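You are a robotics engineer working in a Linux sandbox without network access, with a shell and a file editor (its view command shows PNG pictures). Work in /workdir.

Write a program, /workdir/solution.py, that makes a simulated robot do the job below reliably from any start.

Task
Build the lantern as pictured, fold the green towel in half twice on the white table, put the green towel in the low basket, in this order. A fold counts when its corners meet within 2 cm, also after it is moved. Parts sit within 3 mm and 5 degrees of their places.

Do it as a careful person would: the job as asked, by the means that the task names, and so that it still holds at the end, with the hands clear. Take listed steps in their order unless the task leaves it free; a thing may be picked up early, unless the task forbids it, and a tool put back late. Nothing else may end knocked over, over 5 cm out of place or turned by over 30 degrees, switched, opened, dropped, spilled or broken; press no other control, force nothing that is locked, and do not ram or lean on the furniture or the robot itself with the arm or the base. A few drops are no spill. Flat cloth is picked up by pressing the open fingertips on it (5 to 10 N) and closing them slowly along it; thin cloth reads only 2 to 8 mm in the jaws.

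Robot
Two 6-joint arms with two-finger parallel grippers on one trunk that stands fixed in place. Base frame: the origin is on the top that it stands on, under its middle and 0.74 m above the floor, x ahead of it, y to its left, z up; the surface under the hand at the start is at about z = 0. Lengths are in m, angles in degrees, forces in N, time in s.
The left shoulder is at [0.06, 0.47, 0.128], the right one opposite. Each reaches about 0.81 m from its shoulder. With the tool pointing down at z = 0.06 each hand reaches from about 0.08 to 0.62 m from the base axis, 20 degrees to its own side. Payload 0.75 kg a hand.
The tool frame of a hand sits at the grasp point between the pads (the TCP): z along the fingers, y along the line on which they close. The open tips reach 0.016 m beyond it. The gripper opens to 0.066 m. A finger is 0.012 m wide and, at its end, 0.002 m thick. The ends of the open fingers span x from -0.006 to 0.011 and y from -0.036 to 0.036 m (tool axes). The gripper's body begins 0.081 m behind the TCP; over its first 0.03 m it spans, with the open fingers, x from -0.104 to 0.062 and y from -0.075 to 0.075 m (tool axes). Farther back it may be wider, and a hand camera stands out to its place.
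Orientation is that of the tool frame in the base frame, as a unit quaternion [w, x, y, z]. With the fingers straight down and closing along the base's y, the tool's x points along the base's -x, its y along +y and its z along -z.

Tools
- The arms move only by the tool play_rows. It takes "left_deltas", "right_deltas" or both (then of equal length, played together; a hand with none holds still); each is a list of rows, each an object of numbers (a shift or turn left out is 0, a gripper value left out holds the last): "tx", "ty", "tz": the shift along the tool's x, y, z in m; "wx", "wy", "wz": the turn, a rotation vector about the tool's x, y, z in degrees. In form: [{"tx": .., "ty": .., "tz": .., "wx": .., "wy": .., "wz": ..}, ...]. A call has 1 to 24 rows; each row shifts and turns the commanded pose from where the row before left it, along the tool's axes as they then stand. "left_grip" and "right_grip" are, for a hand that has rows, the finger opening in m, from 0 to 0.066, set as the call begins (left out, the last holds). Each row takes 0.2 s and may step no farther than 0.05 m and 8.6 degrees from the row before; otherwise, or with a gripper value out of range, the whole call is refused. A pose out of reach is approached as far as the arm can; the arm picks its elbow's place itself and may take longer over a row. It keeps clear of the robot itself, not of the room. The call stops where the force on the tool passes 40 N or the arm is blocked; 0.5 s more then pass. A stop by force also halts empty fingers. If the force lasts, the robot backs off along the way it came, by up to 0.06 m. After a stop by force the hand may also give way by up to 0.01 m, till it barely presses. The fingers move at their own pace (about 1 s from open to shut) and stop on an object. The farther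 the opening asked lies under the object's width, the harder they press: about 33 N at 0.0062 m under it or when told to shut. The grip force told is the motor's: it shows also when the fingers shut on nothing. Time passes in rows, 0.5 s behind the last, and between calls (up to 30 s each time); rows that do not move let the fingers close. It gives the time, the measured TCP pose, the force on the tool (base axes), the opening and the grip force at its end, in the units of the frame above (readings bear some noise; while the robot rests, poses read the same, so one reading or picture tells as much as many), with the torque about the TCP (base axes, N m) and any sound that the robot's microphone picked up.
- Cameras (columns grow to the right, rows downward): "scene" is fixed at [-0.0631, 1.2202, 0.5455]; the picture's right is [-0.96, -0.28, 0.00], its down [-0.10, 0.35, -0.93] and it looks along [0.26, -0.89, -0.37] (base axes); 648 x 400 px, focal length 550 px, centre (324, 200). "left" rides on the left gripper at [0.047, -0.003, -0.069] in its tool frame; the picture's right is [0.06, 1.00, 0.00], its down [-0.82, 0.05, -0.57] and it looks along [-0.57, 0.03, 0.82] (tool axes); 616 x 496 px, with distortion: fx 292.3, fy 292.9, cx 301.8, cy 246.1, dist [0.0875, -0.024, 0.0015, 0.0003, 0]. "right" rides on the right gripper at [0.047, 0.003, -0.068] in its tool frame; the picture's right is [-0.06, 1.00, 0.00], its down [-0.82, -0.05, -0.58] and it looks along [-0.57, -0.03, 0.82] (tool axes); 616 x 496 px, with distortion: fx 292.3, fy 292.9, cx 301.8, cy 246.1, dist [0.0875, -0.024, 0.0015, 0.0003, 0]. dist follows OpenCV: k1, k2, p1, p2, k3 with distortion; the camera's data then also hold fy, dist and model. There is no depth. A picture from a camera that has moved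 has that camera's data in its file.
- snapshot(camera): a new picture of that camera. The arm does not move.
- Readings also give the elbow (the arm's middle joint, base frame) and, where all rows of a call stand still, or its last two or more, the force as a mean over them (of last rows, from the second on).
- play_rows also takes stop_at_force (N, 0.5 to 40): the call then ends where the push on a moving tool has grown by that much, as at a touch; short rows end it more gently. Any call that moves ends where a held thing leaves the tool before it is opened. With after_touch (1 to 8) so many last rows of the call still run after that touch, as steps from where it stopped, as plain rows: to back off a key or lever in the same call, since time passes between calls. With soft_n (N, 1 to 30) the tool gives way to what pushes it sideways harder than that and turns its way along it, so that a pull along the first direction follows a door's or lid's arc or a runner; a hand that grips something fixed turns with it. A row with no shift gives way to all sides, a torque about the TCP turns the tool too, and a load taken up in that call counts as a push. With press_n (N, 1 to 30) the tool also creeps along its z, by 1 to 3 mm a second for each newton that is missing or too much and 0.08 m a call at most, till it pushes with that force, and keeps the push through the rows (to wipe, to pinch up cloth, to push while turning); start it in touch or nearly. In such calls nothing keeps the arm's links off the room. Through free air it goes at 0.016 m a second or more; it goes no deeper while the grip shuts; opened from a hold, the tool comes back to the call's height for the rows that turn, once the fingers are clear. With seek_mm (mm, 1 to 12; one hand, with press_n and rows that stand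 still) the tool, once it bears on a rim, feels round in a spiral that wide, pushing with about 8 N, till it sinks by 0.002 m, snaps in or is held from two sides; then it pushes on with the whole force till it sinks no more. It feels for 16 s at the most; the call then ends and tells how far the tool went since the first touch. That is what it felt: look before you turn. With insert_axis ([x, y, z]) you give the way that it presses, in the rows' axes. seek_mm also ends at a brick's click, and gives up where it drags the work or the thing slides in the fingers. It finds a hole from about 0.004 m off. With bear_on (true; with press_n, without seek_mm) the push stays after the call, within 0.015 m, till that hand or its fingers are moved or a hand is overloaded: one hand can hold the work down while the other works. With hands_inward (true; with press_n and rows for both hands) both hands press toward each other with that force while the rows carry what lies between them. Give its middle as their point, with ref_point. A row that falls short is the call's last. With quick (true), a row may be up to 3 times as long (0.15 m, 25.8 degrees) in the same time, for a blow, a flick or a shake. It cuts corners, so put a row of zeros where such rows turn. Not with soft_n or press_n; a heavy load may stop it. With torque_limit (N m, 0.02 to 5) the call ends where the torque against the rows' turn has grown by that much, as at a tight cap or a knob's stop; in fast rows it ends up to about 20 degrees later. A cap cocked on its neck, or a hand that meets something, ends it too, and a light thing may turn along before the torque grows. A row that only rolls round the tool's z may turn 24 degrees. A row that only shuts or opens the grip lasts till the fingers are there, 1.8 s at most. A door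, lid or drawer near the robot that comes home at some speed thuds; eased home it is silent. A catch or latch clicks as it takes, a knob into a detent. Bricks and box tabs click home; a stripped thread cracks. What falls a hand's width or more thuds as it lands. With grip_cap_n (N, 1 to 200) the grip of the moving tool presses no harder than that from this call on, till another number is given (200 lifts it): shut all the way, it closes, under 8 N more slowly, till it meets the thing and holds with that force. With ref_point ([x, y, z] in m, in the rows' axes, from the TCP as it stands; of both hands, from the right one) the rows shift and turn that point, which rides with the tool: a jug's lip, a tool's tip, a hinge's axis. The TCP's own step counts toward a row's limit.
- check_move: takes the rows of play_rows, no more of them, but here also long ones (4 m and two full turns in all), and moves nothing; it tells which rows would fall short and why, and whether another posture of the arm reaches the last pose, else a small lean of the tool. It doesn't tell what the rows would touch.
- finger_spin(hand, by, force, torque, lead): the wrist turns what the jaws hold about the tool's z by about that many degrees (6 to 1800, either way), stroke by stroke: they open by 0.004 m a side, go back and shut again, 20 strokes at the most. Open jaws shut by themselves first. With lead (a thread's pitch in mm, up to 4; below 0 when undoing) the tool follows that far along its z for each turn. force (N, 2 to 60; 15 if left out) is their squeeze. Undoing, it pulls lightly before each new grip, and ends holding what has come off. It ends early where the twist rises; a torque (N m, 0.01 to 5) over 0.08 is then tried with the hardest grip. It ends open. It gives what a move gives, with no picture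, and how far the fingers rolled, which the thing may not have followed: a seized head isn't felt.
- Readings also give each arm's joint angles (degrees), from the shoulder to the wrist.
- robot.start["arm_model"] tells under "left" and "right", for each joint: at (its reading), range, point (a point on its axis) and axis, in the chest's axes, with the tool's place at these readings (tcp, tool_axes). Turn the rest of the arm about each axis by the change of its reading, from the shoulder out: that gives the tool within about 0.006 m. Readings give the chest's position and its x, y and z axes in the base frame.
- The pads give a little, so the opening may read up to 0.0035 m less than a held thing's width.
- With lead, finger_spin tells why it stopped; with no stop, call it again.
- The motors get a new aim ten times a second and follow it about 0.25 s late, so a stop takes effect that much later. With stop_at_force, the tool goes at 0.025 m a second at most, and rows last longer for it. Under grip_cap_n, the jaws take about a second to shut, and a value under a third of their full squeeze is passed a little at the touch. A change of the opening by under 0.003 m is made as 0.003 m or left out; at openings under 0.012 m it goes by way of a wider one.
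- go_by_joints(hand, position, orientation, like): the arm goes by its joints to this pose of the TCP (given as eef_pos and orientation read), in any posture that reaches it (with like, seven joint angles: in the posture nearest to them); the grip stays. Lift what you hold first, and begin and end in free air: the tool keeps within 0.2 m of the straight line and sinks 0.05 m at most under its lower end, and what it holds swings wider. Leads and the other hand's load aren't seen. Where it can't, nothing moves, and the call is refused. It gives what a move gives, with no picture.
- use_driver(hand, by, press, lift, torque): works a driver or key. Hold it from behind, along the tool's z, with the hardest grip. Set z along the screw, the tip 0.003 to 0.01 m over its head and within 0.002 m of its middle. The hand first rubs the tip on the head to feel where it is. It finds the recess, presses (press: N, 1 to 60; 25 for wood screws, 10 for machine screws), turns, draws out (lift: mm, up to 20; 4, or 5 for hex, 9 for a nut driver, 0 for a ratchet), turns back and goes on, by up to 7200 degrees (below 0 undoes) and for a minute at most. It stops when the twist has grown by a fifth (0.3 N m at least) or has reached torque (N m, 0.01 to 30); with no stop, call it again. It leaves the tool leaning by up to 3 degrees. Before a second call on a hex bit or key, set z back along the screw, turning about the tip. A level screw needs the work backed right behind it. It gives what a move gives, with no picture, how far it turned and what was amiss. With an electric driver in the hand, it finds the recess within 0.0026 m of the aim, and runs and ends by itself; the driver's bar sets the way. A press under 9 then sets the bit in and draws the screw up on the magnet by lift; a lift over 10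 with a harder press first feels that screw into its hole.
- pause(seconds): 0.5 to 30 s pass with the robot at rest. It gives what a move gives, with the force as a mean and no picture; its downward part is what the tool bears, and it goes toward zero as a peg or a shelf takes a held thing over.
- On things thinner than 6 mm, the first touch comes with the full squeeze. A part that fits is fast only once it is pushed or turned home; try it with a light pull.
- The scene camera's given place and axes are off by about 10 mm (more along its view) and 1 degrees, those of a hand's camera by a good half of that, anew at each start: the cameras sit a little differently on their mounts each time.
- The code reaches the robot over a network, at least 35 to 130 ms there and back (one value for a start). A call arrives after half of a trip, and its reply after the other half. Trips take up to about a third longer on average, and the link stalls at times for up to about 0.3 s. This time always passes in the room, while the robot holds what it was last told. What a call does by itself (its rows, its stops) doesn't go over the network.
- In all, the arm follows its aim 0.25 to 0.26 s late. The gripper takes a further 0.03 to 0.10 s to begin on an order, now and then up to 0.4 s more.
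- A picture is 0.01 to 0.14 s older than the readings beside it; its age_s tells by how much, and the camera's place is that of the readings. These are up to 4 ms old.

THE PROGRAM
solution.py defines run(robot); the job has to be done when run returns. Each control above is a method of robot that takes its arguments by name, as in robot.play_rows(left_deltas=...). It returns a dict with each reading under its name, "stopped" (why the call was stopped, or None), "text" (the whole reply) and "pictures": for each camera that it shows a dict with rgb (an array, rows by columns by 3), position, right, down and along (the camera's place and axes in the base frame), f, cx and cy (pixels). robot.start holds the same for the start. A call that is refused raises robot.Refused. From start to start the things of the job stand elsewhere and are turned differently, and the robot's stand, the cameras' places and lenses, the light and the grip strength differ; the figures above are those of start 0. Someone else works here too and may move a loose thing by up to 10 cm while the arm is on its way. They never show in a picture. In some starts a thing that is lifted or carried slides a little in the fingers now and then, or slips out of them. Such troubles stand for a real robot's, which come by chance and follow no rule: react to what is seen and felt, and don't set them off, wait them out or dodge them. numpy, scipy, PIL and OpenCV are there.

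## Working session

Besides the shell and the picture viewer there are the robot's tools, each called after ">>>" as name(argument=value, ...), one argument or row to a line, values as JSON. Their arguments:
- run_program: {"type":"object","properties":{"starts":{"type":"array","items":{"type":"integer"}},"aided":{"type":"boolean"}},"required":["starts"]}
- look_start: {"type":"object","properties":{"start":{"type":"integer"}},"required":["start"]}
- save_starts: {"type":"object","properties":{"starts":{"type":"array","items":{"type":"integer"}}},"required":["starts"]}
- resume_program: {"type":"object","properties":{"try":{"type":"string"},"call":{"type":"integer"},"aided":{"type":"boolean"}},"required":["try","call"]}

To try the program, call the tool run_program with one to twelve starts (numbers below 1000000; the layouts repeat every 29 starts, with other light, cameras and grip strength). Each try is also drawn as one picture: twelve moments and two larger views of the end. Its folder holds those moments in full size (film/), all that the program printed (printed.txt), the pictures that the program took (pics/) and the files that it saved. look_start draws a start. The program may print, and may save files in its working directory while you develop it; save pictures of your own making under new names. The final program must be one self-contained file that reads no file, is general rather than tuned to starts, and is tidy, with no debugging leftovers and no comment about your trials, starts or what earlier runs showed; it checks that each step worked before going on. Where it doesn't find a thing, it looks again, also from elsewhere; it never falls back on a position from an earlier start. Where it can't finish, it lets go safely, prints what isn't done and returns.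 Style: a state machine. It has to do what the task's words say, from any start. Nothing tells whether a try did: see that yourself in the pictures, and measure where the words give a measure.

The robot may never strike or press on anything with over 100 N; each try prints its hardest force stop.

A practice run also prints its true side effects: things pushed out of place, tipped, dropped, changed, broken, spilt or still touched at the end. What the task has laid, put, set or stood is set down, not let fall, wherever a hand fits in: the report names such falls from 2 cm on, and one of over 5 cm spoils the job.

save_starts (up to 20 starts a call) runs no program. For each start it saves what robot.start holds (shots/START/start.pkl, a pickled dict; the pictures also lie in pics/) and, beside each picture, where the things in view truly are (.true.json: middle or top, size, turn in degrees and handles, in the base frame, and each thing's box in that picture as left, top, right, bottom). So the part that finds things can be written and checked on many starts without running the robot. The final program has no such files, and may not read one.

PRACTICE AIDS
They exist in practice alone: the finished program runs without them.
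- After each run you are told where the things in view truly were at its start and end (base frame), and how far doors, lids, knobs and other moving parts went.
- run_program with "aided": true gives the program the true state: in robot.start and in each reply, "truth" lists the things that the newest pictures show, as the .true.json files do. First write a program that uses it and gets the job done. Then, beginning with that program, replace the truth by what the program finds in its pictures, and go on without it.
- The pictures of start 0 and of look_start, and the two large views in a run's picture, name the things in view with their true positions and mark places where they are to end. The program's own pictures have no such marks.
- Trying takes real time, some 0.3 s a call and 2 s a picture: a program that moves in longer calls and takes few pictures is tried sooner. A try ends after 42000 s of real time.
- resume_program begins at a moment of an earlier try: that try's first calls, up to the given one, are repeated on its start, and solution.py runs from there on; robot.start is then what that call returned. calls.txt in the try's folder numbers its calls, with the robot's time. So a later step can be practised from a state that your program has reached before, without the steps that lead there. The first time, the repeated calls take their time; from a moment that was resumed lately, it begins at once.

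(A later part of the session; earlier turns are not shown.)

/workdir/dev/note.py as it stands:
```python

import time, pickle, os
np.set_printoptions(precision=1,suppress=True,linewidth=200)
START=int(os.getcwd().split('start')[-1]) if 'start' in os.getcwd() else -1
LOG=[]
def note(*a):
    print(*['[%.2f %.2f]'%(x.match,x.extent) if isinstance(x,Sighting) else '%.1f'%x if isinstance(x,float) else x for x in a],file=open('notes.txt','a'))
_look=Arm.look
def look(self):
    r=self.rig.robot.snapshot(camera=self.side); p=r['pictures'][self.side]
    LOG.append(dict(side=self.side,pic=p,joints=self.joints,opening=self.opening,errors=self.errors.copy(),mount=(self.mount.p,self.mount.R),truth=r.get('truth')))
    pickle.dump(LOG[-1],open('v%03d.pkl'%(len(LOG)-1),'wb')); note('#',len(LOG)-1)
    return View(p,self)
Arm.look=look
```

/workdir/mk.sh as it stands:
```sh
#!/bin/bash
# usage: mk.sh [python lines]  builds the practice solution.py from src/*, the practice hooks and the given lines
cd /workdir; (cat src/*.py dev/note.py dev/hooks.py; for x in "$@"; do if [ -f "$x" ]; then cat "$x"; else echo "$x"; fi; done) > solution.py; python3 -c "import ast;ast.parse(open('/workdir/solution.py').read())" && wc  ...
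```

>>> run_program(
  starts=[334,335,336,337,338,339,341,342,343,344,345,346],
  aided=true,
)

```text
start 334: the program ran to its end; ended at 701 s after 435 calls; force stops 0; side effects: none; picture: runs/176_start334/film.png
truly, at the start (base frame, m): lantern foot middle [0.107, 0.12, 0.015], turned 91.0 degrees; lantern cup middle [0.212, 0.229, 0.007], turned 178.0 degrees; lantern tealight middle [0.297, 0.203, 0.009], turned 147.0 degrees; lantern glass middle [0.401, 0.209, 0.035], turned 47.0 degrees; lantern band middle [0.451, 0.375, 0.008], turned 132.0 degrees; lantern crown middle [0.33, 0.401, 0.013], turned 67.0 degrees; green towel middle [0.371, -0.112, 0.004], its own corners [[0.237, -0.346, 0.003], [0.378, -0.221, 0.008], [0.489, 0.13, 0.003], [0.402, -0.053, 0.008]], 81% lying open; white table top [0.35, -0.1, 0.0], turned -90.0 degrees; low basket top [0.41, -0.461, 0.004], turned -89.0 degrees; leaflet middle [0.629, -0.094, 0.133], turned -90.0 degrees; laundry powder box middle [0.7, 0.25, 0.118], turned -90.0 degrees
truly, at the end (base frame, m): lantern foot middle [0.412, 0.481, 0.015], turned 90.0 degrees; lantern glass middle [0.412, 0.481, 0.059], turned -4.0 degrees; lantern band middle [0.412, 0.481, 0.032], turned 65.0 degrees; lantern crown middle [0.412, 0.481, 0.1], turned -22.0 degrees; green towel middle [0.408, -0.448, 0.016], its own corners [[0.301, -0.388, 0.007], [0.292, -0.386, 0.012], [0.292, -0.383, 0.018], [0.298, -0.385, 0.025]], 27% lying open; white table top [0.35, -0.1, 0.0], turned -90.0 degrees; low basket top [0.41, -0.461, 0.004], turned -89.0 degrees; low basket middle [0.41, -0.461, 0.034], turned -89.0 degrees; parts bin middle [0.395, -0.66, 0.063], turned -90.0 degrees; lid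 middle [0.7, -0.45, 0.249], turned -90.0 degrees; parts bin middle [0.65, 0.46, 0.063], turned -90.0 degrees; fabric softener middle [0.7, -0.45, 0.132], turned -90.0 degrees
truly, parts that move: washing machine start button slides from 0 (shut) to 2 (open) mm: -0 at the start, -0 to -0 on the way, -0 at the end
Done.

start 335: the program ran to its end; ended at 731 s after 440 calls; force stops 0; side effects: none; picture: runs/176_start335/film.png
truly, at the start (base frame, m): lantern foot middle [0.123, 0.089, 0.015], turned 93.0 degrees; lantern cup middle [0.277, 0.417, 0.007], turned -162.0 degrees; lantern tealight middle [0.242, 0.203, 0.009], turned -162.0 degrees; lantern glass middle [0.499, 0.201, 0.035], turned -82.0 degrees; lantern band middle [0.317, 0.298, 0.008], turned 112.0 degrees; lantern crown middle [0.159, 0.291, 0.013], turned -77.0 degrees; green towel middle [0.371, -0.112, 0.004], its own corners [[0.238, -0.346, 0.003], [0.378, -0.221, 0.008], [0.489, 0.13, 0.003], [0.402, -0.053, 0.008]], 81% lying open; white table top [0.35, -0.1, 0.0], turned -90.0 degrees; low basket top [0.363, -0.461, 0.004], turned -87.0 degrees; leaflet middle [0.627, -0.117, 0.133], turned -91.0 degrees; low basket middle [0.363, -0.461, 0.034], turned -87.0 degrees; laundry powder box middle [0.7, 0.25, 0.118], turned -90.0 degrees
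truly, at the end (base frame, m): lantern foot middle [0.39, 0.418, 0.015], turned 163.0 degrees; lantern glass middle [0.391, 0.418, 0.059], turned -62.0 degrees; lantern band middle [0.391, 0.417, 0.032], turned 147.0 degrees; lantern crown middle [0.391, 0.418, 0.1], turned -27.0 degrees; green towel middle [0.353, -0.45, 0.017], its own corners [[0.238, -0.397, 0.007], [0.231, -0.4, 0.012], [0.238, -0.395, 0.019], [0.241, -0.387, 0.023]], 27% lying open; white table top [0.35, -0.1, 0.0], turned -90.0 degrees; low basket top [0.363, -0.461, 0.004], turned -87.0 degrees; low basket middle [0.363, -0.461, 0.034], turned -87.0 degrees; parts bin middle [0.395, -0.66, 0.063], turned -90.0 degrees; parts bin middle [0.65, 0.46, 0.063], turned -90.0 degrees; lid middle [0.7, -0.45, 0.249], turned -90.0 degrees; fabric softener middle [0.7, -0.45, 0.132], turned -90.0 degrees
truly, parts that move: washing machine start button slides from 0 (shut) to 2 (open) mm: -0 at the start, -0 to -0 on the way, -0 at the end
pick_part: the cup has been moved
Done.

start 336: the program ran to its end; ended at 648 s after 392 calls; force stops 0; side effects: none; picture: runs/176_start336/film.png
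truly, at the start (base frame, m): lantern foot middle [0.128, 0.131, 0.015], turned -65.0 degrees; lantern cup middle [0.387, 0.301, 0.007], turned -59.0 degrees; lantern tealight middle [0.173, 0.39, 0.009], turned 112.0 degrees; lantern glass middle [0.501, 0.311, 0.035], turned -112.0 degrees; lantern band middle [0.266, 0.301, 0.008], turned 157.0 degrees; lantern crown middle [0.335, 0.166, 0.013], turned 155.0 degrees; green towel middle [0.381, -0.114, 0.004], its own corners [[0.228, -0.336, 0.003], [0.38, -0.224, 0.008], [0.519, 0.116, 0.003], [0.418, -0.058, 0.008]], 81% lying open; white table top [0.35, -0.1, 0.0], turned -90.0 degrees; low basket top [0.369, -0.461, 0.004], turned -90.0 degrees; leaflet middle [0.643, -0.122, 0.133], turned -83.0 degrees; low basket middle [0.369, -0.461, 0.034], turned -90.0 degrees; laundry powder box middle [0.7, 0.25, 0.118], turned -90.0 degrees
truly, at the end (base frame, m): lantern foot middle [0.325, 0.409, 0.015], turned -4.0 degrees; lantern glass middle [0.325, 0.409, 0.059], turned -101.0 degrees; lantern band middle [0.325, 0.407, 0.032], turned -146.0 degrees; lantern crown middle [0.325, 0.409, 0.1], turned -175.0 degrees; green towel middle [0.259, 0.054, 0.007], its own corners [[0.19, -0.167, 0.003], [0.197, -0.185, 0.003], [0.185, 0.268, 0.011], [0.194, 0.286, 0.004]], 53% lying open; white table top [0.35, -0.1, 0.0], turned -90.0 degrees; low basket top [0.369, -0.461, 0.004], turned -90.0 degrees; low basket middle [0.369, -0.461, 0.034], turned -90.0 degrees
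truly, parts that move: washing machine start button slides from 0 (shut) to 2 (open) mm: -0 at the start, -0 to -0 on the way, -0 at the end
survey: some of the lantern's parts are not in sight
pick_part: stopped in row 5 (left hand): the held thing left the tool
pick_part: the fingers have missed the band
check_fold: the corners do not meet

start 337: the program ran to its end; ended at 650 s after 389 calls; force stops 0; side effects: none; picture: runs/176_start337/film.png
truly, at the start (base frame, m): lantern foot middle [0.22, 0.243, 0.015], turned 10.0 degrees; lantern cup middle [0.56, 0.276, 0.007], turned 143.0 degrees; lantern tealight middle [0.473, 0.512, 0.009], turned -40.0 degrees; lantern glass middle [0.501, 0.367, 0.035], turned 1.0 degrees; lantern band middle [0.318, 0.545, 0.008], turned 138.0 degrees; lantern crown middle [0.392, 0.353, 0.013], turned -160.0 degrees; green towel middle [0.371, -0.012, 0.004], its own corners [[0.237, -0.246, 0.003], [0.378, -0.121, 0.008], [0.489, 0.23, 0.003], [0.402, 0.047, 0.008]], 81% lying open; white table top [0.35, 0.0, 0.0], turned -90.0 degrees; low basket top [0.39, -0.364, 0.004], turned -91.0 degrees; parts bin middle [0.395, -0.56, 0.063], turned -90.0 degrees; low basket middle [0.39, -0.364, 0.034], turned -91.0 degrees; parts bin middle [0.65, -0.56, 0.063], turned -90.0 degrees; lid middle [0.7, -0.35, 0.249], turned -90.0 degrees; fabric softener middle [0.7, -0.35, 0.132], turned -90.0 degrees
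truly, at the end (base frame, m): lantern foot middle [0.393, 0.462, 0.015], turned 71.0 degrees; lantern glass middle [0.392, 0.462, 0.059], turned 10.0 degrees; lantern band middle [0.393, 0.462, 0.032], turned 137.0 degrees; lantern crown middle [0.392, 0.462, 0.1], turned -119.0 degrees; green towel middle [0.393, -0.361, 0.016], its own corners [[0.287, -0.293, 0.007], [0.281, -0.29, 0.012], [0.285, -0.288, 0.019], [0.296, -0.282, 0.023]], 27% lying open; white table top [0.35, 0.0, 0.0], turned -90.0 degrees; low basket top [0.39, -0.364, 0.004], turned -91.0 degrees; low basket middle [0.39, -0.364, 0.034], turned -91.0 degrees; parts bin middle [0.395, -0.56, 0.063], turned -90.0 degrees; lid middle [0.7, -0.35, 0.249], turned -90.0 degrees; fabric softener middle [0.7, -0.35, 0.132], turned -90.0 degrees; laundry powder box middle [0.7, 0.35, 0.118], turned -90.0 degrees
truly, parts that move: washing machine start button slides from 0 (shut) to 2 (open) mm: -0 at the start, -0 to -0 on the way, -0 at the end
Done.

start 338: the program ran to its end; ended at 707 s after 428 calls; force stops 0; side effects: none; picture: runs/176_start338/film.png
truly, at the start (base frame, m): lantern foot middle [0.106, 0.314, 0.015], turned 138.0 degrees; lantern cup middle [0.279, 0.53, 0.007], turned 154.0 degrees; lantern tealight middle [0.551, 0.475, 0.009], turned -55.0 degrees; lantern glass middle [0.467, 0.395, 0.035], turned 24.0 degrees; lantern band middle [0.285, 0.616, 0.008], turned -81.0 degrees; lantern crown middle [0.273, 0.359, 0.013], turned 15.0 degrees; green towel middle [0.384, 0.084, 0.004], its own corners [[0.235, -0.141, 0.003], [0.385, -0.026, 0.008], [0.519, 0.317, 0.003], [0.42, 0.14, 0.008]], 81% lying open; white table top [0.35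, 0.1, 0.0], turned -90.0 degrees; low basket top [0.371, -0.259, 0.004], turned -92.0 degrees; parts bin middle [0.395, -0.46, 0.063], turned -90.0 degrees; low basket middle [0.371, -0.259, 0.034], turned -92.0 degrees; parts bin middle [0.65, -0.46, 0.063], turned -90.0 degrees; lid middle [0.7, -0.25, 0.249], turned -90.0 degrees; fabric softener middle [0.7, -0.25, 0.132], turned -90.0 degrees; laundry powder box middle [0.7, 0.45, 0.118], turned -90.0 degrees
truly, at the end (base frame, m): lantern foot middle [0.41, 0.604, 0.015], turned -121.0 degrees; lantern glass middle [0.411, 0.605, 0.059], turned 54.0 degrees; lantern band middle [0.41, 0.605, 0.032], turned -108.0 degrees; lantern crown middle [0.41, 0.605, 0.1], turned 65.0 degrees; green towel middle [0.366, -0.244, 0.016], its own corners [[0.256, -0.176, 0.007], [0.249, -0.18, 0.009], [0.25, -0.186, 0.018], [0.263, -0.175, 0.025]], 27% lying open; white table top [0.35, 0.1, 0.0], turned -90.0 degrees; low basket top [0.371, -0.259, 0.004], turned -92.0 degrees; parts bin middle [0.395, -0.46, 0.063], turned -90.0 degrees; low basket middle [0.371, -0.259, 0.034], turned -92.0 degrees; parts bin middle [0.65, -0.46, 0.063], turned -90.0 degrees; lid middle [0.7, -0.25, 0.249], turned -90.0 degrees; laundry powder box middle [0.7, 0.45, 0.118], turned -90.0 degrees
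truly, parts that move: washing machine start button slides from 0 (shut) to 2 (open) mm: -0 at the start, -0 to -0 on the way, -0 at the end
Done.

start 339: the program ran to its end; ended at 851 s after 494 calls; force stops 0; side effects: none; picture: runs/176_start339/film.png
truly, at the start (base frame, m): lantern foot middle [0.299, 0.405, 0.015], turned 133.0 degrees; lantern cup middle [0.338, 0.16, 0.007], turned 165.0 degrees; lantern tealight middle [0.367, 0.3, 0.009], turned 78.0 degrees; lantern glass middle [0.567, 0.192, 0.035], turned 173.0 degrees; lantern band middle [0.456, 0.354, 0.008], turned 94.0 degrees; lantern crown middle [0.441, 0.171, 0.013], turned -93.0 degrees; green towel middle [0.384, -0.1, 0.004], its own corners [[0.233, -0.323, 0.003], [0.384, -0.21, 0.008], [0.521, 0.131, 0.003], [0.42, -0.044, 0.008]], 82% lying open; white table top [0.35, -0.1, 0.0], turned -90.0 degrees; leaflet middle [0.645, -0.099, 0.133], turned -88.0 degrees; laundry powder box middle [0.7, 0.25, 0.118], turned -90.0 degrees; parts bin middle [0.65, 0.46, 0.063], turned -90.0 degrees
truly, at the end (base frame, m): lantern foot middle [0.297, 0.405, 0.015], turned 133.0 degrees; lantern glass middle [0.297, 0.405, 0.059], turned 171.0 degrees; lantern band middle [0.297, 0.405, 0.032], turned -175.0 degrees; lantern crown middle [0.297, 0.406, 0.1], turned -79.0 degrees; green towel middle [0.395, -0.46, 0.017], its own corners [[0.291, -0.387, 0.007], [0.283, -0.39, 0.011], [0.284, -0.391, 0.023], [0.294, -0.388, 0.027]], 27% lying open; white table top [0.35, -0.1, 0.0], turned -90.0 degrees; low basket top [0.397, -0.458, 0.004], turned -91.0 degrees; low basket middle [0.397, -0.458, 0.034], turned -91.0 degrees; parts bin middle [0.395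, -0.66, 0.063], turned -90.0 degrees; washing machine start button middle [0.214, 0.745, 0.021], slid to -0.0 (shut 0.0, open 0.002); parts bin middle [0.65, 0.46, 0.063], turned -90.0 degrees; fabric softener middle [0.7, -0.45, 0.132], turned -90.0 degrees
truly, parts that move: washing machine start button slides from 0 (shut) to 2 (open) mm: -0 at the start, -0 to -0 on the way, -0 at the end; washing machine power button slides from 0 (shut) to 2 (open) mm: -0 at the start, -0 to -0 on the way, -0 at the end
pick_part: the glass has been moved
pick_part: the fingers have missed the band
pick_part: the fingers have missed the band
pick_part: the fingers have missed the band
fit_part: stopped in row 4 (left hand): the held thing left the tool
check_part: the band does not sit in its place
pick_part: the band has been moved
pick_part: the fingers have missed the band
pick_part: the fingers have missed the band
pick_part: the fingers have missed the band
Done.

start 341: the program ran to its end; ended at 700 s after 427 calls; force stops 0; side effects: none; picture: runs/176_start341/film.png
truly, at the start (base frame, m): lantern foot middle [0.182, 0.113, 0.015], turned -69.0 degrees; lantern cup middle [0.182, 0.328, 0.007], turned 123.0 degrees; lantern tealight middle [0.514, 0.193, 0.009], turned 103.0 degrees; lantern glass middle [0.338, 0.157, 0.035], turned 103.0 degrees; lantern band middle [0.395, 0.337, 0.008], turned -11.0 degrees; lantern crown middle [0.091, 0.238, 0.013], turned -74.0 degrees; green towel middle [0.356, -0.119, 0.004], its own corners [[0.215, -0.349, 0.003], [0.36, -0.229, 0.008], [0.481, 0.119, 0.003], [0.389, -0.061, 0.008]], 81% lying open; white table top [0.35, -0.1, 0.0], turned -90.0 degrees; leaflet middle [0.652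, -0.118, 0.133], turned -86.0 degrees; low basket middle [0.385, -0.47, 0.034], turned -90.0 degrees; laundry powder box middle [0.7, 0.25, 0.118], turned -90.0 degrees
truly, at the end (base frame, m): lantern foot middle [0.321, 0.438, 0.015], turned -9.0 degrees; lantern glass middle [0.322, 0.437, 0.059], turned 143.0 degrees; lantern band middle [0.322, 0.438, 0.032], turned -4.0 degrees; lantern crown middle [0.322, 0.437, 0.1], turned 6.0 degrees; green towel middle [0.372, -0.457, 0.017], its own corners [[0.259, -0.399, 0.007], [0.252, -0.399, 0.013], [0.259, -0.397, 0.019], [0.262, -0.391, 0.025]], 27% lying open; white table top [0.35, -0.1, 0.0], turned -90.0 degrees; low basket top [0.385, -0.47, 0.004], turned -90.0 degrees; low basket middle [0.385, -0.47, 0.034], turned -90.0 degrees; parts bin middle [0.395, -0.66, 0.063], turned -90.0 degrees; parts bin middle [0.65, 0.46, 0.063], turned -90.0 degrees; fabric softener middle [0.7, -0.45, 0.132], turned -90.0 degrees
truly, parts that move: washing machine start button slides from 0 (shut) to 2 (open) mm: -0 at the start, -0 to -0 on the way, -0 at the end
pick_part: the fingers have missed the band
Done.

start 342: the program ran to its end; ended at 677 s after 396 calls; force stops 0; side effects: none; picture: runs/176_start342/film.png
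truly, at the start (base frame, m): lantern foot middle [0.112, 0.094, 0.015], turned -138.0 degrees; lantern cup middle [0.392, 0.319, 0.007], turned 46.0 degrees; lantern tealight middle [0.264, 0.349, 0.009], turned -99.0 degrees; lantern glass middle [0.342, 0.215, 0.035], turned -153.0 degrees; lantern band middle [0.484, 0.29, 0.008], turned -105.0 degrees; green towel middle [0.379, -0.098, 0.004], its own corners [[0.244, -0.331, 0.003], [0.386, -0.207, 0.008], [0.499, 0.143, 0.003], [0.411, -0.039, 0.008]], 81% lying open; white table top [0.35, -0.1, 0.0], turned -90.0 degrees; low basket top [0.374, -0.463, 0.004], turned -92.0 degrees; leaflet middle [0.652, -0.12, 0.133], turned -86.0 degrees; low basket middle [0.374, -0.463, 0.034], turned -92.0 degrees; laundry powder box middle [0.7, 0.25, 0.118], turned -90.0 degrees
truly, at the end (base frame, m): lantern foot middle [0.335, 0.43, 0.015], turned -48.0 degrees; lantern glass middle [0.336, 0.431, 0.059], turned -113.0 degrees; lantern band middle [0.336, 0.431, 0.032], turned -94.0 degrees; lantern crown middle [0.337, 0.431, 0.1], turned 153.0 degrees; green towel middle [0.373, -0.452, 0.017], its own corners [[0.267, -0.383, 0.007], [0.261, -0.381, 0.013], [0.268, -0.377, 0.019], [0.273, -0.375, 0.024]], 26% lying open; white table top [0.35, -0.1, 0.0], turned -90.0 degrees; low basket top [0.374, -0.463, 0.004], turned -92.0 degrees; low basket middle [0.374, -0.463, 0.034], turned -92.0 degrees; parts bin middle [0.395, -0.66, 0.063], turned -90.0 degrees; parts bin middle [0.65, 0.46, 0.063], turned -90.0 degrees; fabric softener middle [0.7, -0.45, 0.132], turned -90.0 degrees
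truly, parts that move: washing machine start button slides from 0 (shut) to 2 (open) mm: -0 at the start, -0 to -0 on the way, -0 at the end
pick_part: the fingers have missed the band
Done.

start 343: the program ran to its end; ended at 756 s after 468 calls; force stops 0; side effects: none; picture: runs/176_start343/film.png
truly, at the start (base frame, m): lantern foot middle [0.192, 0.168, 0.015], turned -65.0 degrees; lantern cup middle [0.369, 0.345, 0.007], turned 60.0 degrees; lantern tealight middle [0.128, 0.282, 0.009], turned -21.0 degrees; lantern glass middle [0.461, 0.279, 0.035], turned 0.0 degrees; lantern band middle [0.237, 0.439, 0.008], turned 59.0 degrees; lantern crown middle [0.489, 0.186, 0.013], turned -71.0 degrees; green towel middle [0.331, -0.11, 0.004], its own corners [[0.196, -0.343, 0.003], [0.338, -0.219, 0.008], [0.451, 0.131, 0.003], [0.363, -0.051, 0.008]], 81% lying open; white table top [0.35, -0.1, 0.0], turned -90.0 degrees; low basket top [0.384, -0.467, 0.004], turned -91.0 degrees; leaflet middle [0.655, -0.106, 0.133], turned -93.0 degrees; laundry powder box middle [0.7, 0.25, 0.118], turned -90.0 degrees; low basket middle [0.384, -0.467, 0.034], turned -91.0 degrees; parts bin middle [0.65, 0.46, 0.063], turned -90.0 degrees
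truly, at the end (base frame, m): lantern foot middle [0.422, 0.443, 0.015], turned -15.0 degrees; lantern glass middle [0.423, 0.445, 0.059], turned 9.0 degrees; lantern band middle [0.423, 0.445, 0.032], turned 60.0 degrees; lantern crown middle [0.422, 0.445, 0.1], turned -43.0 degrees; green towel middle [0.38, -0.45, 0.018], its own corners [[0.279, -0.375, 0.007], [0.27, -0.377, 0.011], [0.271, -0.381, 0.021], [0.283, -0.382, 0.029]], 26% lying open; white table top [0.35, -0.1, 0.0], turned -90.0 degrees; low basket top [0.384, -0.466, 0.004], turned -91.0 degrees; low basket middle [0.384, -0.466, 0.034], turned -91.0 degrees; parts bin middle [0.395, -0.66, 0.063], turned -90.0 degrees; parts bin middle [0.65, 0.46, 0.063], turned -90.0 degrees; fabric softener middle [0.7, -0.45, 0.132], turned -90.0 degrees
truly, parts that move: washing machine start button slides from 0 (shut) to 2 (open) mm: -0 at the start, -0 to -0 on the way, -0 at the end
pick_part: the fingers have missed the band
even_end: a corner of the towel is not where it was
Done.

start 344: the program ran to its end; ended at 675 s after 417 calls; force stops 0; side effects: none; picture: runs/176_start344/film.png
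truly, at the start (base frame, m): lantern foot middle [0.134, 0.111, 0.015], turned 167.0 degrees; lantern cup middle [0.119, 0.276, 0.007], turned 29.0 degrees; lantern tealight middle [0.248, 0.256, 0.009], turned -6.0 degrees; lantern glass middle [0.459, 0.257, 0.035], turned -156.0 degrees; lantern band middle [0.44, 0.422, 0.008], turned 60.0 degrees; lantern crown middle [0.312, 0.145, 0.013], turned -166.0 degrees; green towel middle [0.36, -0.116, 0.004], its own corners [[0.228, -0.35, 0.003], [0.368, -0.225, 0.008], [0.476, 0.127, 0.003], [0.391, -0.057, 0.008]], 81% lying open; white table top [0.35, -0.1, 0.0], turned -90.0 degrees; low basket top [0.382, -0.455, 0.004], turned -92.0 degrees; leaflet middle [0.637, -0.079, 0.133], turned -87.0 degrees; laundry powder box middle [0.7, 0.25, 0.118], turned -90.0 degrees; parts bin middle [0.65, 0.46, 0.063], turned -90.0 degrees; low basket middle [0.382, -0.455, 0.034], turned -92.0 degrees
truly, at the end (base frame, m): lantern foot middle [0.312, 0.411, 0.015], turned -132.0 degrees; lantern glass middle [0.312, 0.41, 0.059], turned -146.0 degrees; lantern band middle [0.313, 0.411, 0.032], turned 77.0 degrees; lantern crown middle [0.313, 0.41, 0.1], turned -124.0 degrees; green towel middle [0.378, -0.447, 0.016], its own corners [[0.271, -0.378, 0.007], [0.263, -0.379, 0.012], [0.268, -0.378, 0.019], [0.274, -0.373, 0.023]], 26% lying open; white table top [0.35, -0.1, 0.0], turned -90.0 degrees; low basket top [0.382, -0.455, 0.004], turned -92.0 degrees; low basket middle [0.382, -0.455, 0.034], turned -92.0 degrees; parts bin middle [0.395, -0.66, 0.063], turned -90.0 degrees; lid middle [0.7, -0.45, 0.249], turned -90.0 degrees; washing machine start button middle [0.213, 0.745, 0.021], slid to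 -0.0 (shut 0.0, open 0.002); parts bin middle [0.65, 0.46, 0.063], turned -90.0 degrees; fabric softener middle [0.7, -0.45, 0.132], turned -90.0 degrees
truly, parts that move: washing machine start button slides from 0 (shut) to 2 (open) mm: -0 at the start, -0 to -0 on the way, -0 at the end; washing machine power button slides from 0 (shut) to 2 (open) mm: -0 at the start, -0 to -0 on the way, -0 at the end
pick_part: the fingers have missed the band
pick_part: the crown is not held as it should be
Done.

start 345: the program ran to its end; ended at 907 s after 584 calls; force stops 0; side effects: none; picture: runs/176_start345/film.png
truly, at the start (base frame, m): lantern foot middle [0.25, 0.51, 0.015], turned 92.0 degrees; lantern cup middle [0.289, 0.637, 0.007], turned 18.0 degrees; lantern tealight middle [0.455, 0.515, 0.009], turned 28.0 degrees; lantern glass middle [0.413, 0.386, 0.035], turned -54.0 degrees; lantern band middle [0.353, 0.486, 0.008], turned -2.0 degrees; lantern crown middle [0.24, 0.386, 0.013], turned 20.0 degrees; green towel middle [0.371, 0.088, 0.004], its own corners [[0.237, -0.146, 0.003], [0.378, -0.021, 0.008], [0.489, 0.33, 0.003], [0.402, 0.147, 0.008]], 81% lying open; white table top [0.35, 0.1, 0.0], turned -90.0 degrees; low basket top [0.35, -0.254, 0.004], turned -90.0 degrees; parts bin middle [0.395, -0.46, 0.063], turned -90.0 degrees; low basket middle [0.35, -0.254, 0.034], turned -90.0 degrees; parts bin middle [0.65, -0.46, 0.063], turned -90.0 degrees; lid middle [0.7, -0.25, 0.249], turned -90.0 degrees; fabric softener middle [0.7, -0.25, 0.132], turned -90.0 degrees
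truly, at the end (base frame, m): lantern foot middle [0.4, 0.619, 0.015], turned 103.0 degrees; lantern glass middle [0.4, 0.62, 0.059], turned -24.0 degrees; lantern band middle [0.401, 0.619, 0.032], turned 30.0 degrees; lantern crown middle [0.399, 0.62, 0.1], turned 69.0 degrees; green towel middle [0.318, -0.248, 0.016], its own corners [[0.198, -0.191, 0.007], [0.186, -0.203, 0.009], [0.204, -0.194, 0.019], [0.205, -0.202, 0.027]], 27% lying open; white table top [0.35, 0.1, 0.0], turned -90.0 degrees; low basket top [0.349, -0.255, 0.004], turned -90.0 degrees; parts bin middle [0.395, -0.46, 0.063], turned -90.0 degrees; low basket middle [0.349, -0.255, 0.034], turned -90.0 degrees; parts bin middle [0.65, -0.46, 0.063], turned -90.0 degrees; lid middle [0.7, -0.25, 0.249], turned -90.0 degrees; laundry powder box middle [0.7, 0.45, 0.118], turned -90.0 degrees
pick_part: the tealight has been moved
pick_part: the fingers have missed the band
even_in_basket: the basket is in the hand's way
Done.

start 346: the program ran to its end; ended at 725 s after 413 calls; force stops 0; side effects: none; picture: runs/176_start346/film.png
truly, at the start (base frame, m): lantern foot middle [0.14, 0.176, 0.015], turned -114.0 degrees; lantern cup middle [0.246, 0.407, 0.007], turned -132.0 degrees; lantern tealight middle [0.393, 0.273, 0.009], turned -175.0 degrees; lantern glass middle [0.471, 0.173, 0.035], turned -94.0 degrees; lantern band middle [0.121, 0.298, 0.008], turned -161.0 degrees; lantern crown middle [0.375, 0.352, 0.013], turned -119.0 degrees; green towel middle [0.306, -0.111, 0.004], its own corners [[0.189, -0.354, 0.003], [0.321, -0.22, 0.008], [0.408, 0.138, 0.003], [0.334, -0.051, 0.008]], 81% lying open; white table top [0.35, -0.1,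 0.0], turned -90.0 degrees; low basket top [0.377, -0.461, 0.004], turned -90.0 degrees; leaflet middle [0.639, -0.081, 0.133], turned -93.0 degrees; laundry powder box middle [0.7, 0.25, 0.118], turned -90.0 degrees
truly, at the end (base frame, m): lantern foot middle [0.429, 0.459, 0.015], turned -80.0 degrees; lantern glass middle [0.428, 0.459, 0.059], turned -84.0 degrees; lantern band middle [0.429, 0.459, 0.032], turned -122.0 degrees; lantern crown middle [0.428, 0.458, 0.1], turned -102.0 degrees; green towel middle [0.369, -0.452, 0.017], its own corners [[0.26, -0.384, 0.007], [0.254, -0.386, 0.012], [0.259, -0.385, 0.018], [0.264, -0.383, 0.024]], 27% lying open; white table top [0.35, -0.1, 0.0], turned -90.0 degrees; low basket top [0.377, -0.461, 0.004], turned -90.0 degrees; low basket middle [0.377, -0.461, 0.034], turned -90.0 degrees; parts bin middle [0.395, -0.66, 0.063], turned -90.0 degrees; lid middle [0.7, -0.45, 0.249], turned -90.0 degrees; parts bin middle [0.65, 0.46, 0.063], turned -90.0 degrees; washing machine start button middle [0.214, 0.745, 0.021], slid to -0.0 (shut 0.0, open 0.002); fabric softener middle [0.7, -0.45, 0.132], turned -90.0 degrees
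truly, parts that move: washing machine start button slides from 0 (shut) to 2 (open) mm: -0 at the start, -0 to -0 on the way, -0 at the end
pick_part: stopped in row 5 (left hand): the held thing left the tool
Done.
```

```bash
cd /workdir; python3 dev/tb.py 176 | sed 's/[a-z_]* ![^|]*|/!/g'; grep -A60 "== fold_once" runs/176_start336/notes.txt | grep -v '^#' | sed 's/  */ /g' | cut -c1-200 | head -40
```

```text
334 F2 p10,16,0 l-3,-3,3 M17 |tug L19 F5 p10,16,6 l-3,-4,4 M16 | L11 |SIDE L9 F6 p10,16,5 l-1,-5,-3 M16 | S0 |pick w10.5 |
      BASKET p8,8,-6 l-1,-4,-4 M14 |tug L17 F12 r20 p9,9,3 l-2,-5,-3 M10 | L7
335 !F2 p12,7,-7 l1,-1,-5 M19 |tug L19 F6 p13,11,-2 l2,0,-6 M17 |tug L15 F8 p13,12,5 l4,1,-6 M13 | L7 | S0 |pick w10.5 |
      BASKET p8,1,-6 l2,-3,-11 M19 |tug L15 F5 r22 p7,0,-3 l3,-2,-10 M16 | L14
336 !!pick !the fingers have missed the band
337 F2 p10,9,-2 l-2,-2,-7 M13 | L10 | S0 |pick w9.9 |
      BASKET p-3,-5,-11 l-6,-2,9 M17 | L13
338 F2 p9,18,5 l3,9,4 M20 |sl p9,18,5 l3,10,3 M20 | L13 | S1 |pick w9.0 |
      BASKET p4,10,-1 l-7,-6,11 M20 |tug L17 F9 r23 p4,10,-1 l-7,-6,7 M17 | L12
339 !!!!!!!!!!F2 p14,15,7 l7,13,21 M22 | L5 |SIDE L22 F6 p12,15,5 l10,17,22 M22 | S2 |pick w9.0 |
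      BASKET p8,7,-3 l3,4,1 M11 | L12
341 !F2 p11,-2,-4 l1,1,2 M15 |tug L23 F4 p12,-6,-3 l2,-4,-3 M18 | L13 | S0 |pick w9.5 |
      BASKET p7,-2,-8 l-1,-1,-8 M16 |tug L17 F13 r28 p7,0,-3 l0,-2,-8 M12 | L10
342 !F2 p11,8,3 l0,-1,-2 M11 | L8 | S0 |pick w10.1 |
      BASKET p6,-1,-6 l-2,-6,-8 M13 | L13
343 !F2 p13,15,-2 l5,13,25 M25 |!SIDE L29 F6 p13,14,-2 l4,12,15 M18 |SIDE L12 F7 p13,15,-2 l4,9,6 M17 | S0 |pick w14.4 |
      BASKET p8,6,-13 l0,5,5 M21 |tug L21 F13 r8 p9,8,-5 l2,6,6 M14 |tug L14 F9 r5 p9,8,-4 l2,6,7 M13 | L13
344 !!F2 p11,11,-1 l0,3,-1 M12 | L13 | S1 |pick w9.4 |
      BASKET p9,2,-9 l1,0,-4 M18 |tug L18 F7 r26 p8,3,-3 l1,0,-5 M12 | L8
345 !!F2 p16,4,-1 l8,10,20 M20 |tug L21 F8 p18,5,4 l8,7,19 M19 | L12 |SIDE L18 F7 p18,5,1 l7,6,10 M19 | S4 |sl p17,5,0 l7,6,11 M18 |tug L21 F6 p17,3,0 l8,5,11 M18 | L20 | S-1 |pick w9.0 |
      BASKET p9,4,11 l-14,4,8 M22 |tug L23 F10 r25 p10,4,11 l-13,5,7 M20 |tug L19 F10 r8 p12,3,11 l-12,6,7 M20 | L19 !the basket is in the hand's way
346 !F2 p11,11,8 l3,2,6 M11 | L4 | S3 |pick w9.2 |
      BASKET p6,1,-4 l2,1,-1 M10 | L10
== fold_once call 343 real 675
corner [ 464.1 -175.2] 533.0 449.0 0.98 1.00
pinch right nod 0 off -0.6 touch 1.4 a 39.7 side -18.5 [0.7 0.3 6.4]
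corner [468.2 280. ] 270.5 177.5 0.99 1.00
pinch left nod 0 off -1.1 touch 1.1 a 39.6 side 17.8 [ 1. -1.4 10.4]
shut 5.5 4.0
TRUTH 189,-167,3 453,-160,33 454,281,4 194,293,8 | rel -265,-448 -1,-441 -260,12 | out 194,293,8 189,-167,3 453,-164,17 452,285,1 top 33 open 0.98
room 112.9 58.5
carried [-1.9 3.6 -0.9] [-4.1 -3.4 -1.4] 2.7 4.0
corner [ 191.8 -170.3] 455.0 365.0 0.97 0.97
goal right [ 1. -2.]
corner [187. 286.] 357.5 267.5 1.00 0.99
goal left [ -4. -10.]
room 105.9 67.1
carried [ 0.8 -0.9 1.4] [ 2.5 -0.7 1.2] 2.7 3.8
TRUTH 190,-167,3 197,-185,3 185,268,11 194,286,4 | rel 5,-435 12,-453 9,18 | out 194,286,4 197,-185,3 332,-168,3 325,289,4 top 23 open 0.53
== look_at_towel call 375 real 797
spread 1 686.6 [261. 49.] 1.2 [ 194. -190.2] [ 330.2 -176. ] [334.1 284.1] [185.8 278.1]
== check_fold call 387 real 814
corner [ 194. -188.2] 453.5 369.5 0.77 0.84
corner [ 194. -190.2] 465.5 369.5 0.73 0.98
misfit right [0. 2.] [ 2.2 -17.9]
corner [182.8 263.1] 364.0 271.0 0.85 0.61
corner [190.8 280.1] 361.0 262.0 0.99 0.91
misfit left [ -8. -17.] [ -4.1 -22.9]
== end open_fold call 392 real 821
```

```bash
cd /workdir && ./mk.sh BAIL=13 MEND=True "resume_from({336:('176_start336',392)})"
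```

```text
2351 solution.py
```

>>> resume_program(
  try="176_start336",
  call=392,
  aided=true,
)

```text
start 336: the program ran to its end; ended at 929 s after 189 calls; force stops 0; side effects: none; picture: runs/177_start336/film.png
truly, at the start (base frame, m): lantern foot middle [0.128, 0.131, 0.015], turned -65.0 degrees; lantern cup middle [0.387, 0.301, 0.007], turned -59.0 degrees; lantern tealight middle [0.173, 0.39, 0.009], turned 112.0 degrees; lantern glass middle [0.501, 0.311, 0.035], turned -112.0 degrees; lantern band middle [0.266, 0.301, 0.008], turned 157.0 degrees; lantern crown middle [0.335, 0.166, 0.013], turned 155.0 degrees; green towel middle [0.381, -0.114, 0.004], its own corners [[0.228, -0.336, 0.003], [0.38, -0.224, 0.008], [0.519, 0.116, 0.003], [0.418, -0.058, 0.008]], 81% lying open; white table top [0.35, -0.1, 0.0], turned -90.0 degrees; low basket top [0.369, -0.461, 0.004], turned -90.0 degrees; leaflet middle [0.643, -0.122, 0.133], turned -83.0 degrees; low basket middle [0.369, -0.461, 0.034], turned -90.0 degrees; laundry powder box middle [0.7, 0.25, 0.118], turned -90.0 degrees
truly, at the end (base frame, m): lantern foot middle [0.325, 0.409, 0.015], turned -4.0 degrees; lantern glass middle [0.325, 0.409, 0.059], turned -101.0 degrees; lantern band middle [0.325, 0.407, 0.032], turned -146.0 degrees; lantern crown middle [0.325, 0.409, 0.1], turned -175.0 degrees; green towel middle [0.372, -0.434, 0.024], its own corners [[0.247, -0.373, 0.019], [0.311, -0.371, 0.051], [0.295, -0.371, 0.061], [0.287, -0.365, 0.074]], 23% lying open; white table top [0.35, -0.1, 0.0], turned -90.0 degrees; low basket top [0.369, -0.461, 0.004], turned -90.0 degrees; low basket middle [0.369, -0.461, 0.034], turned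 -90.0 degrees; parts bin middle [0.395, -0.66, 0.063], turned -90.0 degrees; lid middle [0.7, -0.45, 0.249], turned -90.0 degrees; parts bin middle [0.65, 0.46, 0.063], turned -90.0 degrees; fabric softener middle [0.7, -0.45, 0.132], turned -90.0 degrees
open_fold: stopped in row 8 (right hand): the held thing left the tool
check_basket: the right hand cannot reach [ 0.2 -0.4  0.1]
Not done: the towel is not in the basket
```

```bash
cd /workdir && grep -v -E '^#|^corner|^room' runs/177_start336/notes.txt | sed 's/  */ /g; s/| rel.*top/top/' | cut -c1-170 | head -110
```

```text
== open_fold call 392 real 0
take right touch 5.3 shut [0.5 0.6 3.8] lean 0.0 w 2.9
take left touch 5.0 shut [0.5 0.4 4.2] lean 0.0 w 4.2
STOPPED 423 stopped in row 8 (right hand): the held thing left the tool; the commanded pose is now the measured one
TROUBLE stopped in row 8 (right hand): the held thing left the tool
TRUTH 201,-169,3 201,-121,9 293,276,120 182,274,6 top 129 open 0.54
== let_go call 424 real 106
TRUTH 201,-169,3 201,-121,9 195,253,16 182,274,6 top 33 open 0.52
== look_at_towel call 430 real 121
spread 1 686.4 [273.1 54.9] -0.0 [ 197.9 -172.2] [ 336.1 -170.2] [376.6 291.8] [181.7 270. ]
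== check_fold call 440 real 132
misfit right [0. 0.] [0. 0.]
misfit left [-1. 1.] [-1. 1.]
== fold_twice call 445 real 140
pinch left nod 0 off -4.1 touch 4.9 a 44.4 side 50.6 [ 0.4 -1.4 6. ]
shut 7.0
TRUTH 201,-169,3 201,-121,9 193,229,20 192,256,20 top 34 open 0.50
carried [-1.6 3.1 0. ] 6.8
goal left [ 4. -3.]
carried [ 1.6 -2.9 2.1] 6.8
TRUTH 205,-22,3 208,25,9 218,2,19 203,3,17 top 47 open 0.27
== look_at_towel call 466 real 235
spread 2 353.7 [279.5 79.9] -5.3 [201.8 -26.1] [337.9 -42.3] [376.4 185.8] [202. 202.2]
== check_fold call 470 real 239
misfit left [ 0. 28.] [-4.1 22.9]
== even_end call 472 real 243
ledge 32.0
tips [224.1 -12.3 11. ] [-0.1 0.3 2.2] room 394.1
TRUTH 206,-24,3 208,23,9 220,2,9 199,-4,7 top 47 open 0.27
== even_end call 485 real 276
ledge 23.0
tips [223.7 -20.6 3.5] [0.3 1.9 4.6] room 385.8
TRUTH 206,-36,3 207,12,9 219,-9,10 198,-17,7 top 47 open 0.27
== even_end call 505 real 315
ledge 20.0
tips [222.7 -30.7 3.5] [ 0.1 -0.5 5.5] room 375.6
TRUTH 208,-49,3 207,-1,9 219,-21,10 198,-30,7 top 47 open 0.27
== even_end call 524 real 357
ledge 19.0
tips [217.6 -44. 2. ] [ 0.4 -0.6 6.6] room 362.2
TRUTH 209,-57,3 207,-11,9 219,-30,11 198,-42,6 top 47 open 0.28
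== even_end call 541 real 390
ledge 16.0
TRUTH 209,-57,3 207,-11,9 219,-30,11 198,-42,6 top 47 open 0.28
== even_side call 545 real 392
ledge 0.0
TRUTH 209,-57,3 207,-11,9 219,-30,11 198,-42,6 top 47 open 0.28
== pick_up_towel call 549 real 396
pinch right depth 45.4 edge [ 0. 18.5 12.2 3.6 7.3] nod -3 touch 1.5
shut 14.1
TRUTH 190,-37,16 191,3,9 199,-10,17 181,-24,16 top 48 open 0.26
carried [-0.5 0.1 -2.5] 12.7
left behind 0.0 100.0
carried [ 1.2 -0.3 -1.7] 12.5
TRUTH 190,48,345 195,76,318 202,70,336 178,66,333 top 362 open 0.11
== lay_in_basket call 568 real 471
carried [-0.6 -1.4 -5.8] 11.6
basket [ 359. -453. 0.] -1.5 [ 0.4 42.3 64.1 77.9]
carried [-0.5 -2. -0.8] 11.6
basket [ 359. -444. 0.] -6.0 [30.8 32.2 41.7 46.5]
lean 30.0 42.0 42.0 42.0 30.0 30.0
carried [2.1 2.7 2.8] 11.2
TRUTH 251,-370,28 319,-370,49 316,-371,67 332,-362,95 top 95 open 0.22
TRUTH 247,-373,19 311,-371,51 295,-371,61 287,-365,74 top 77 open 0.23
== check_basket call 578 real 541
TROUBLE the right hand cannot reach [ 0.2 -0.4 0.1]
== finish call 578 real 541
== end None call 581 real 547
```

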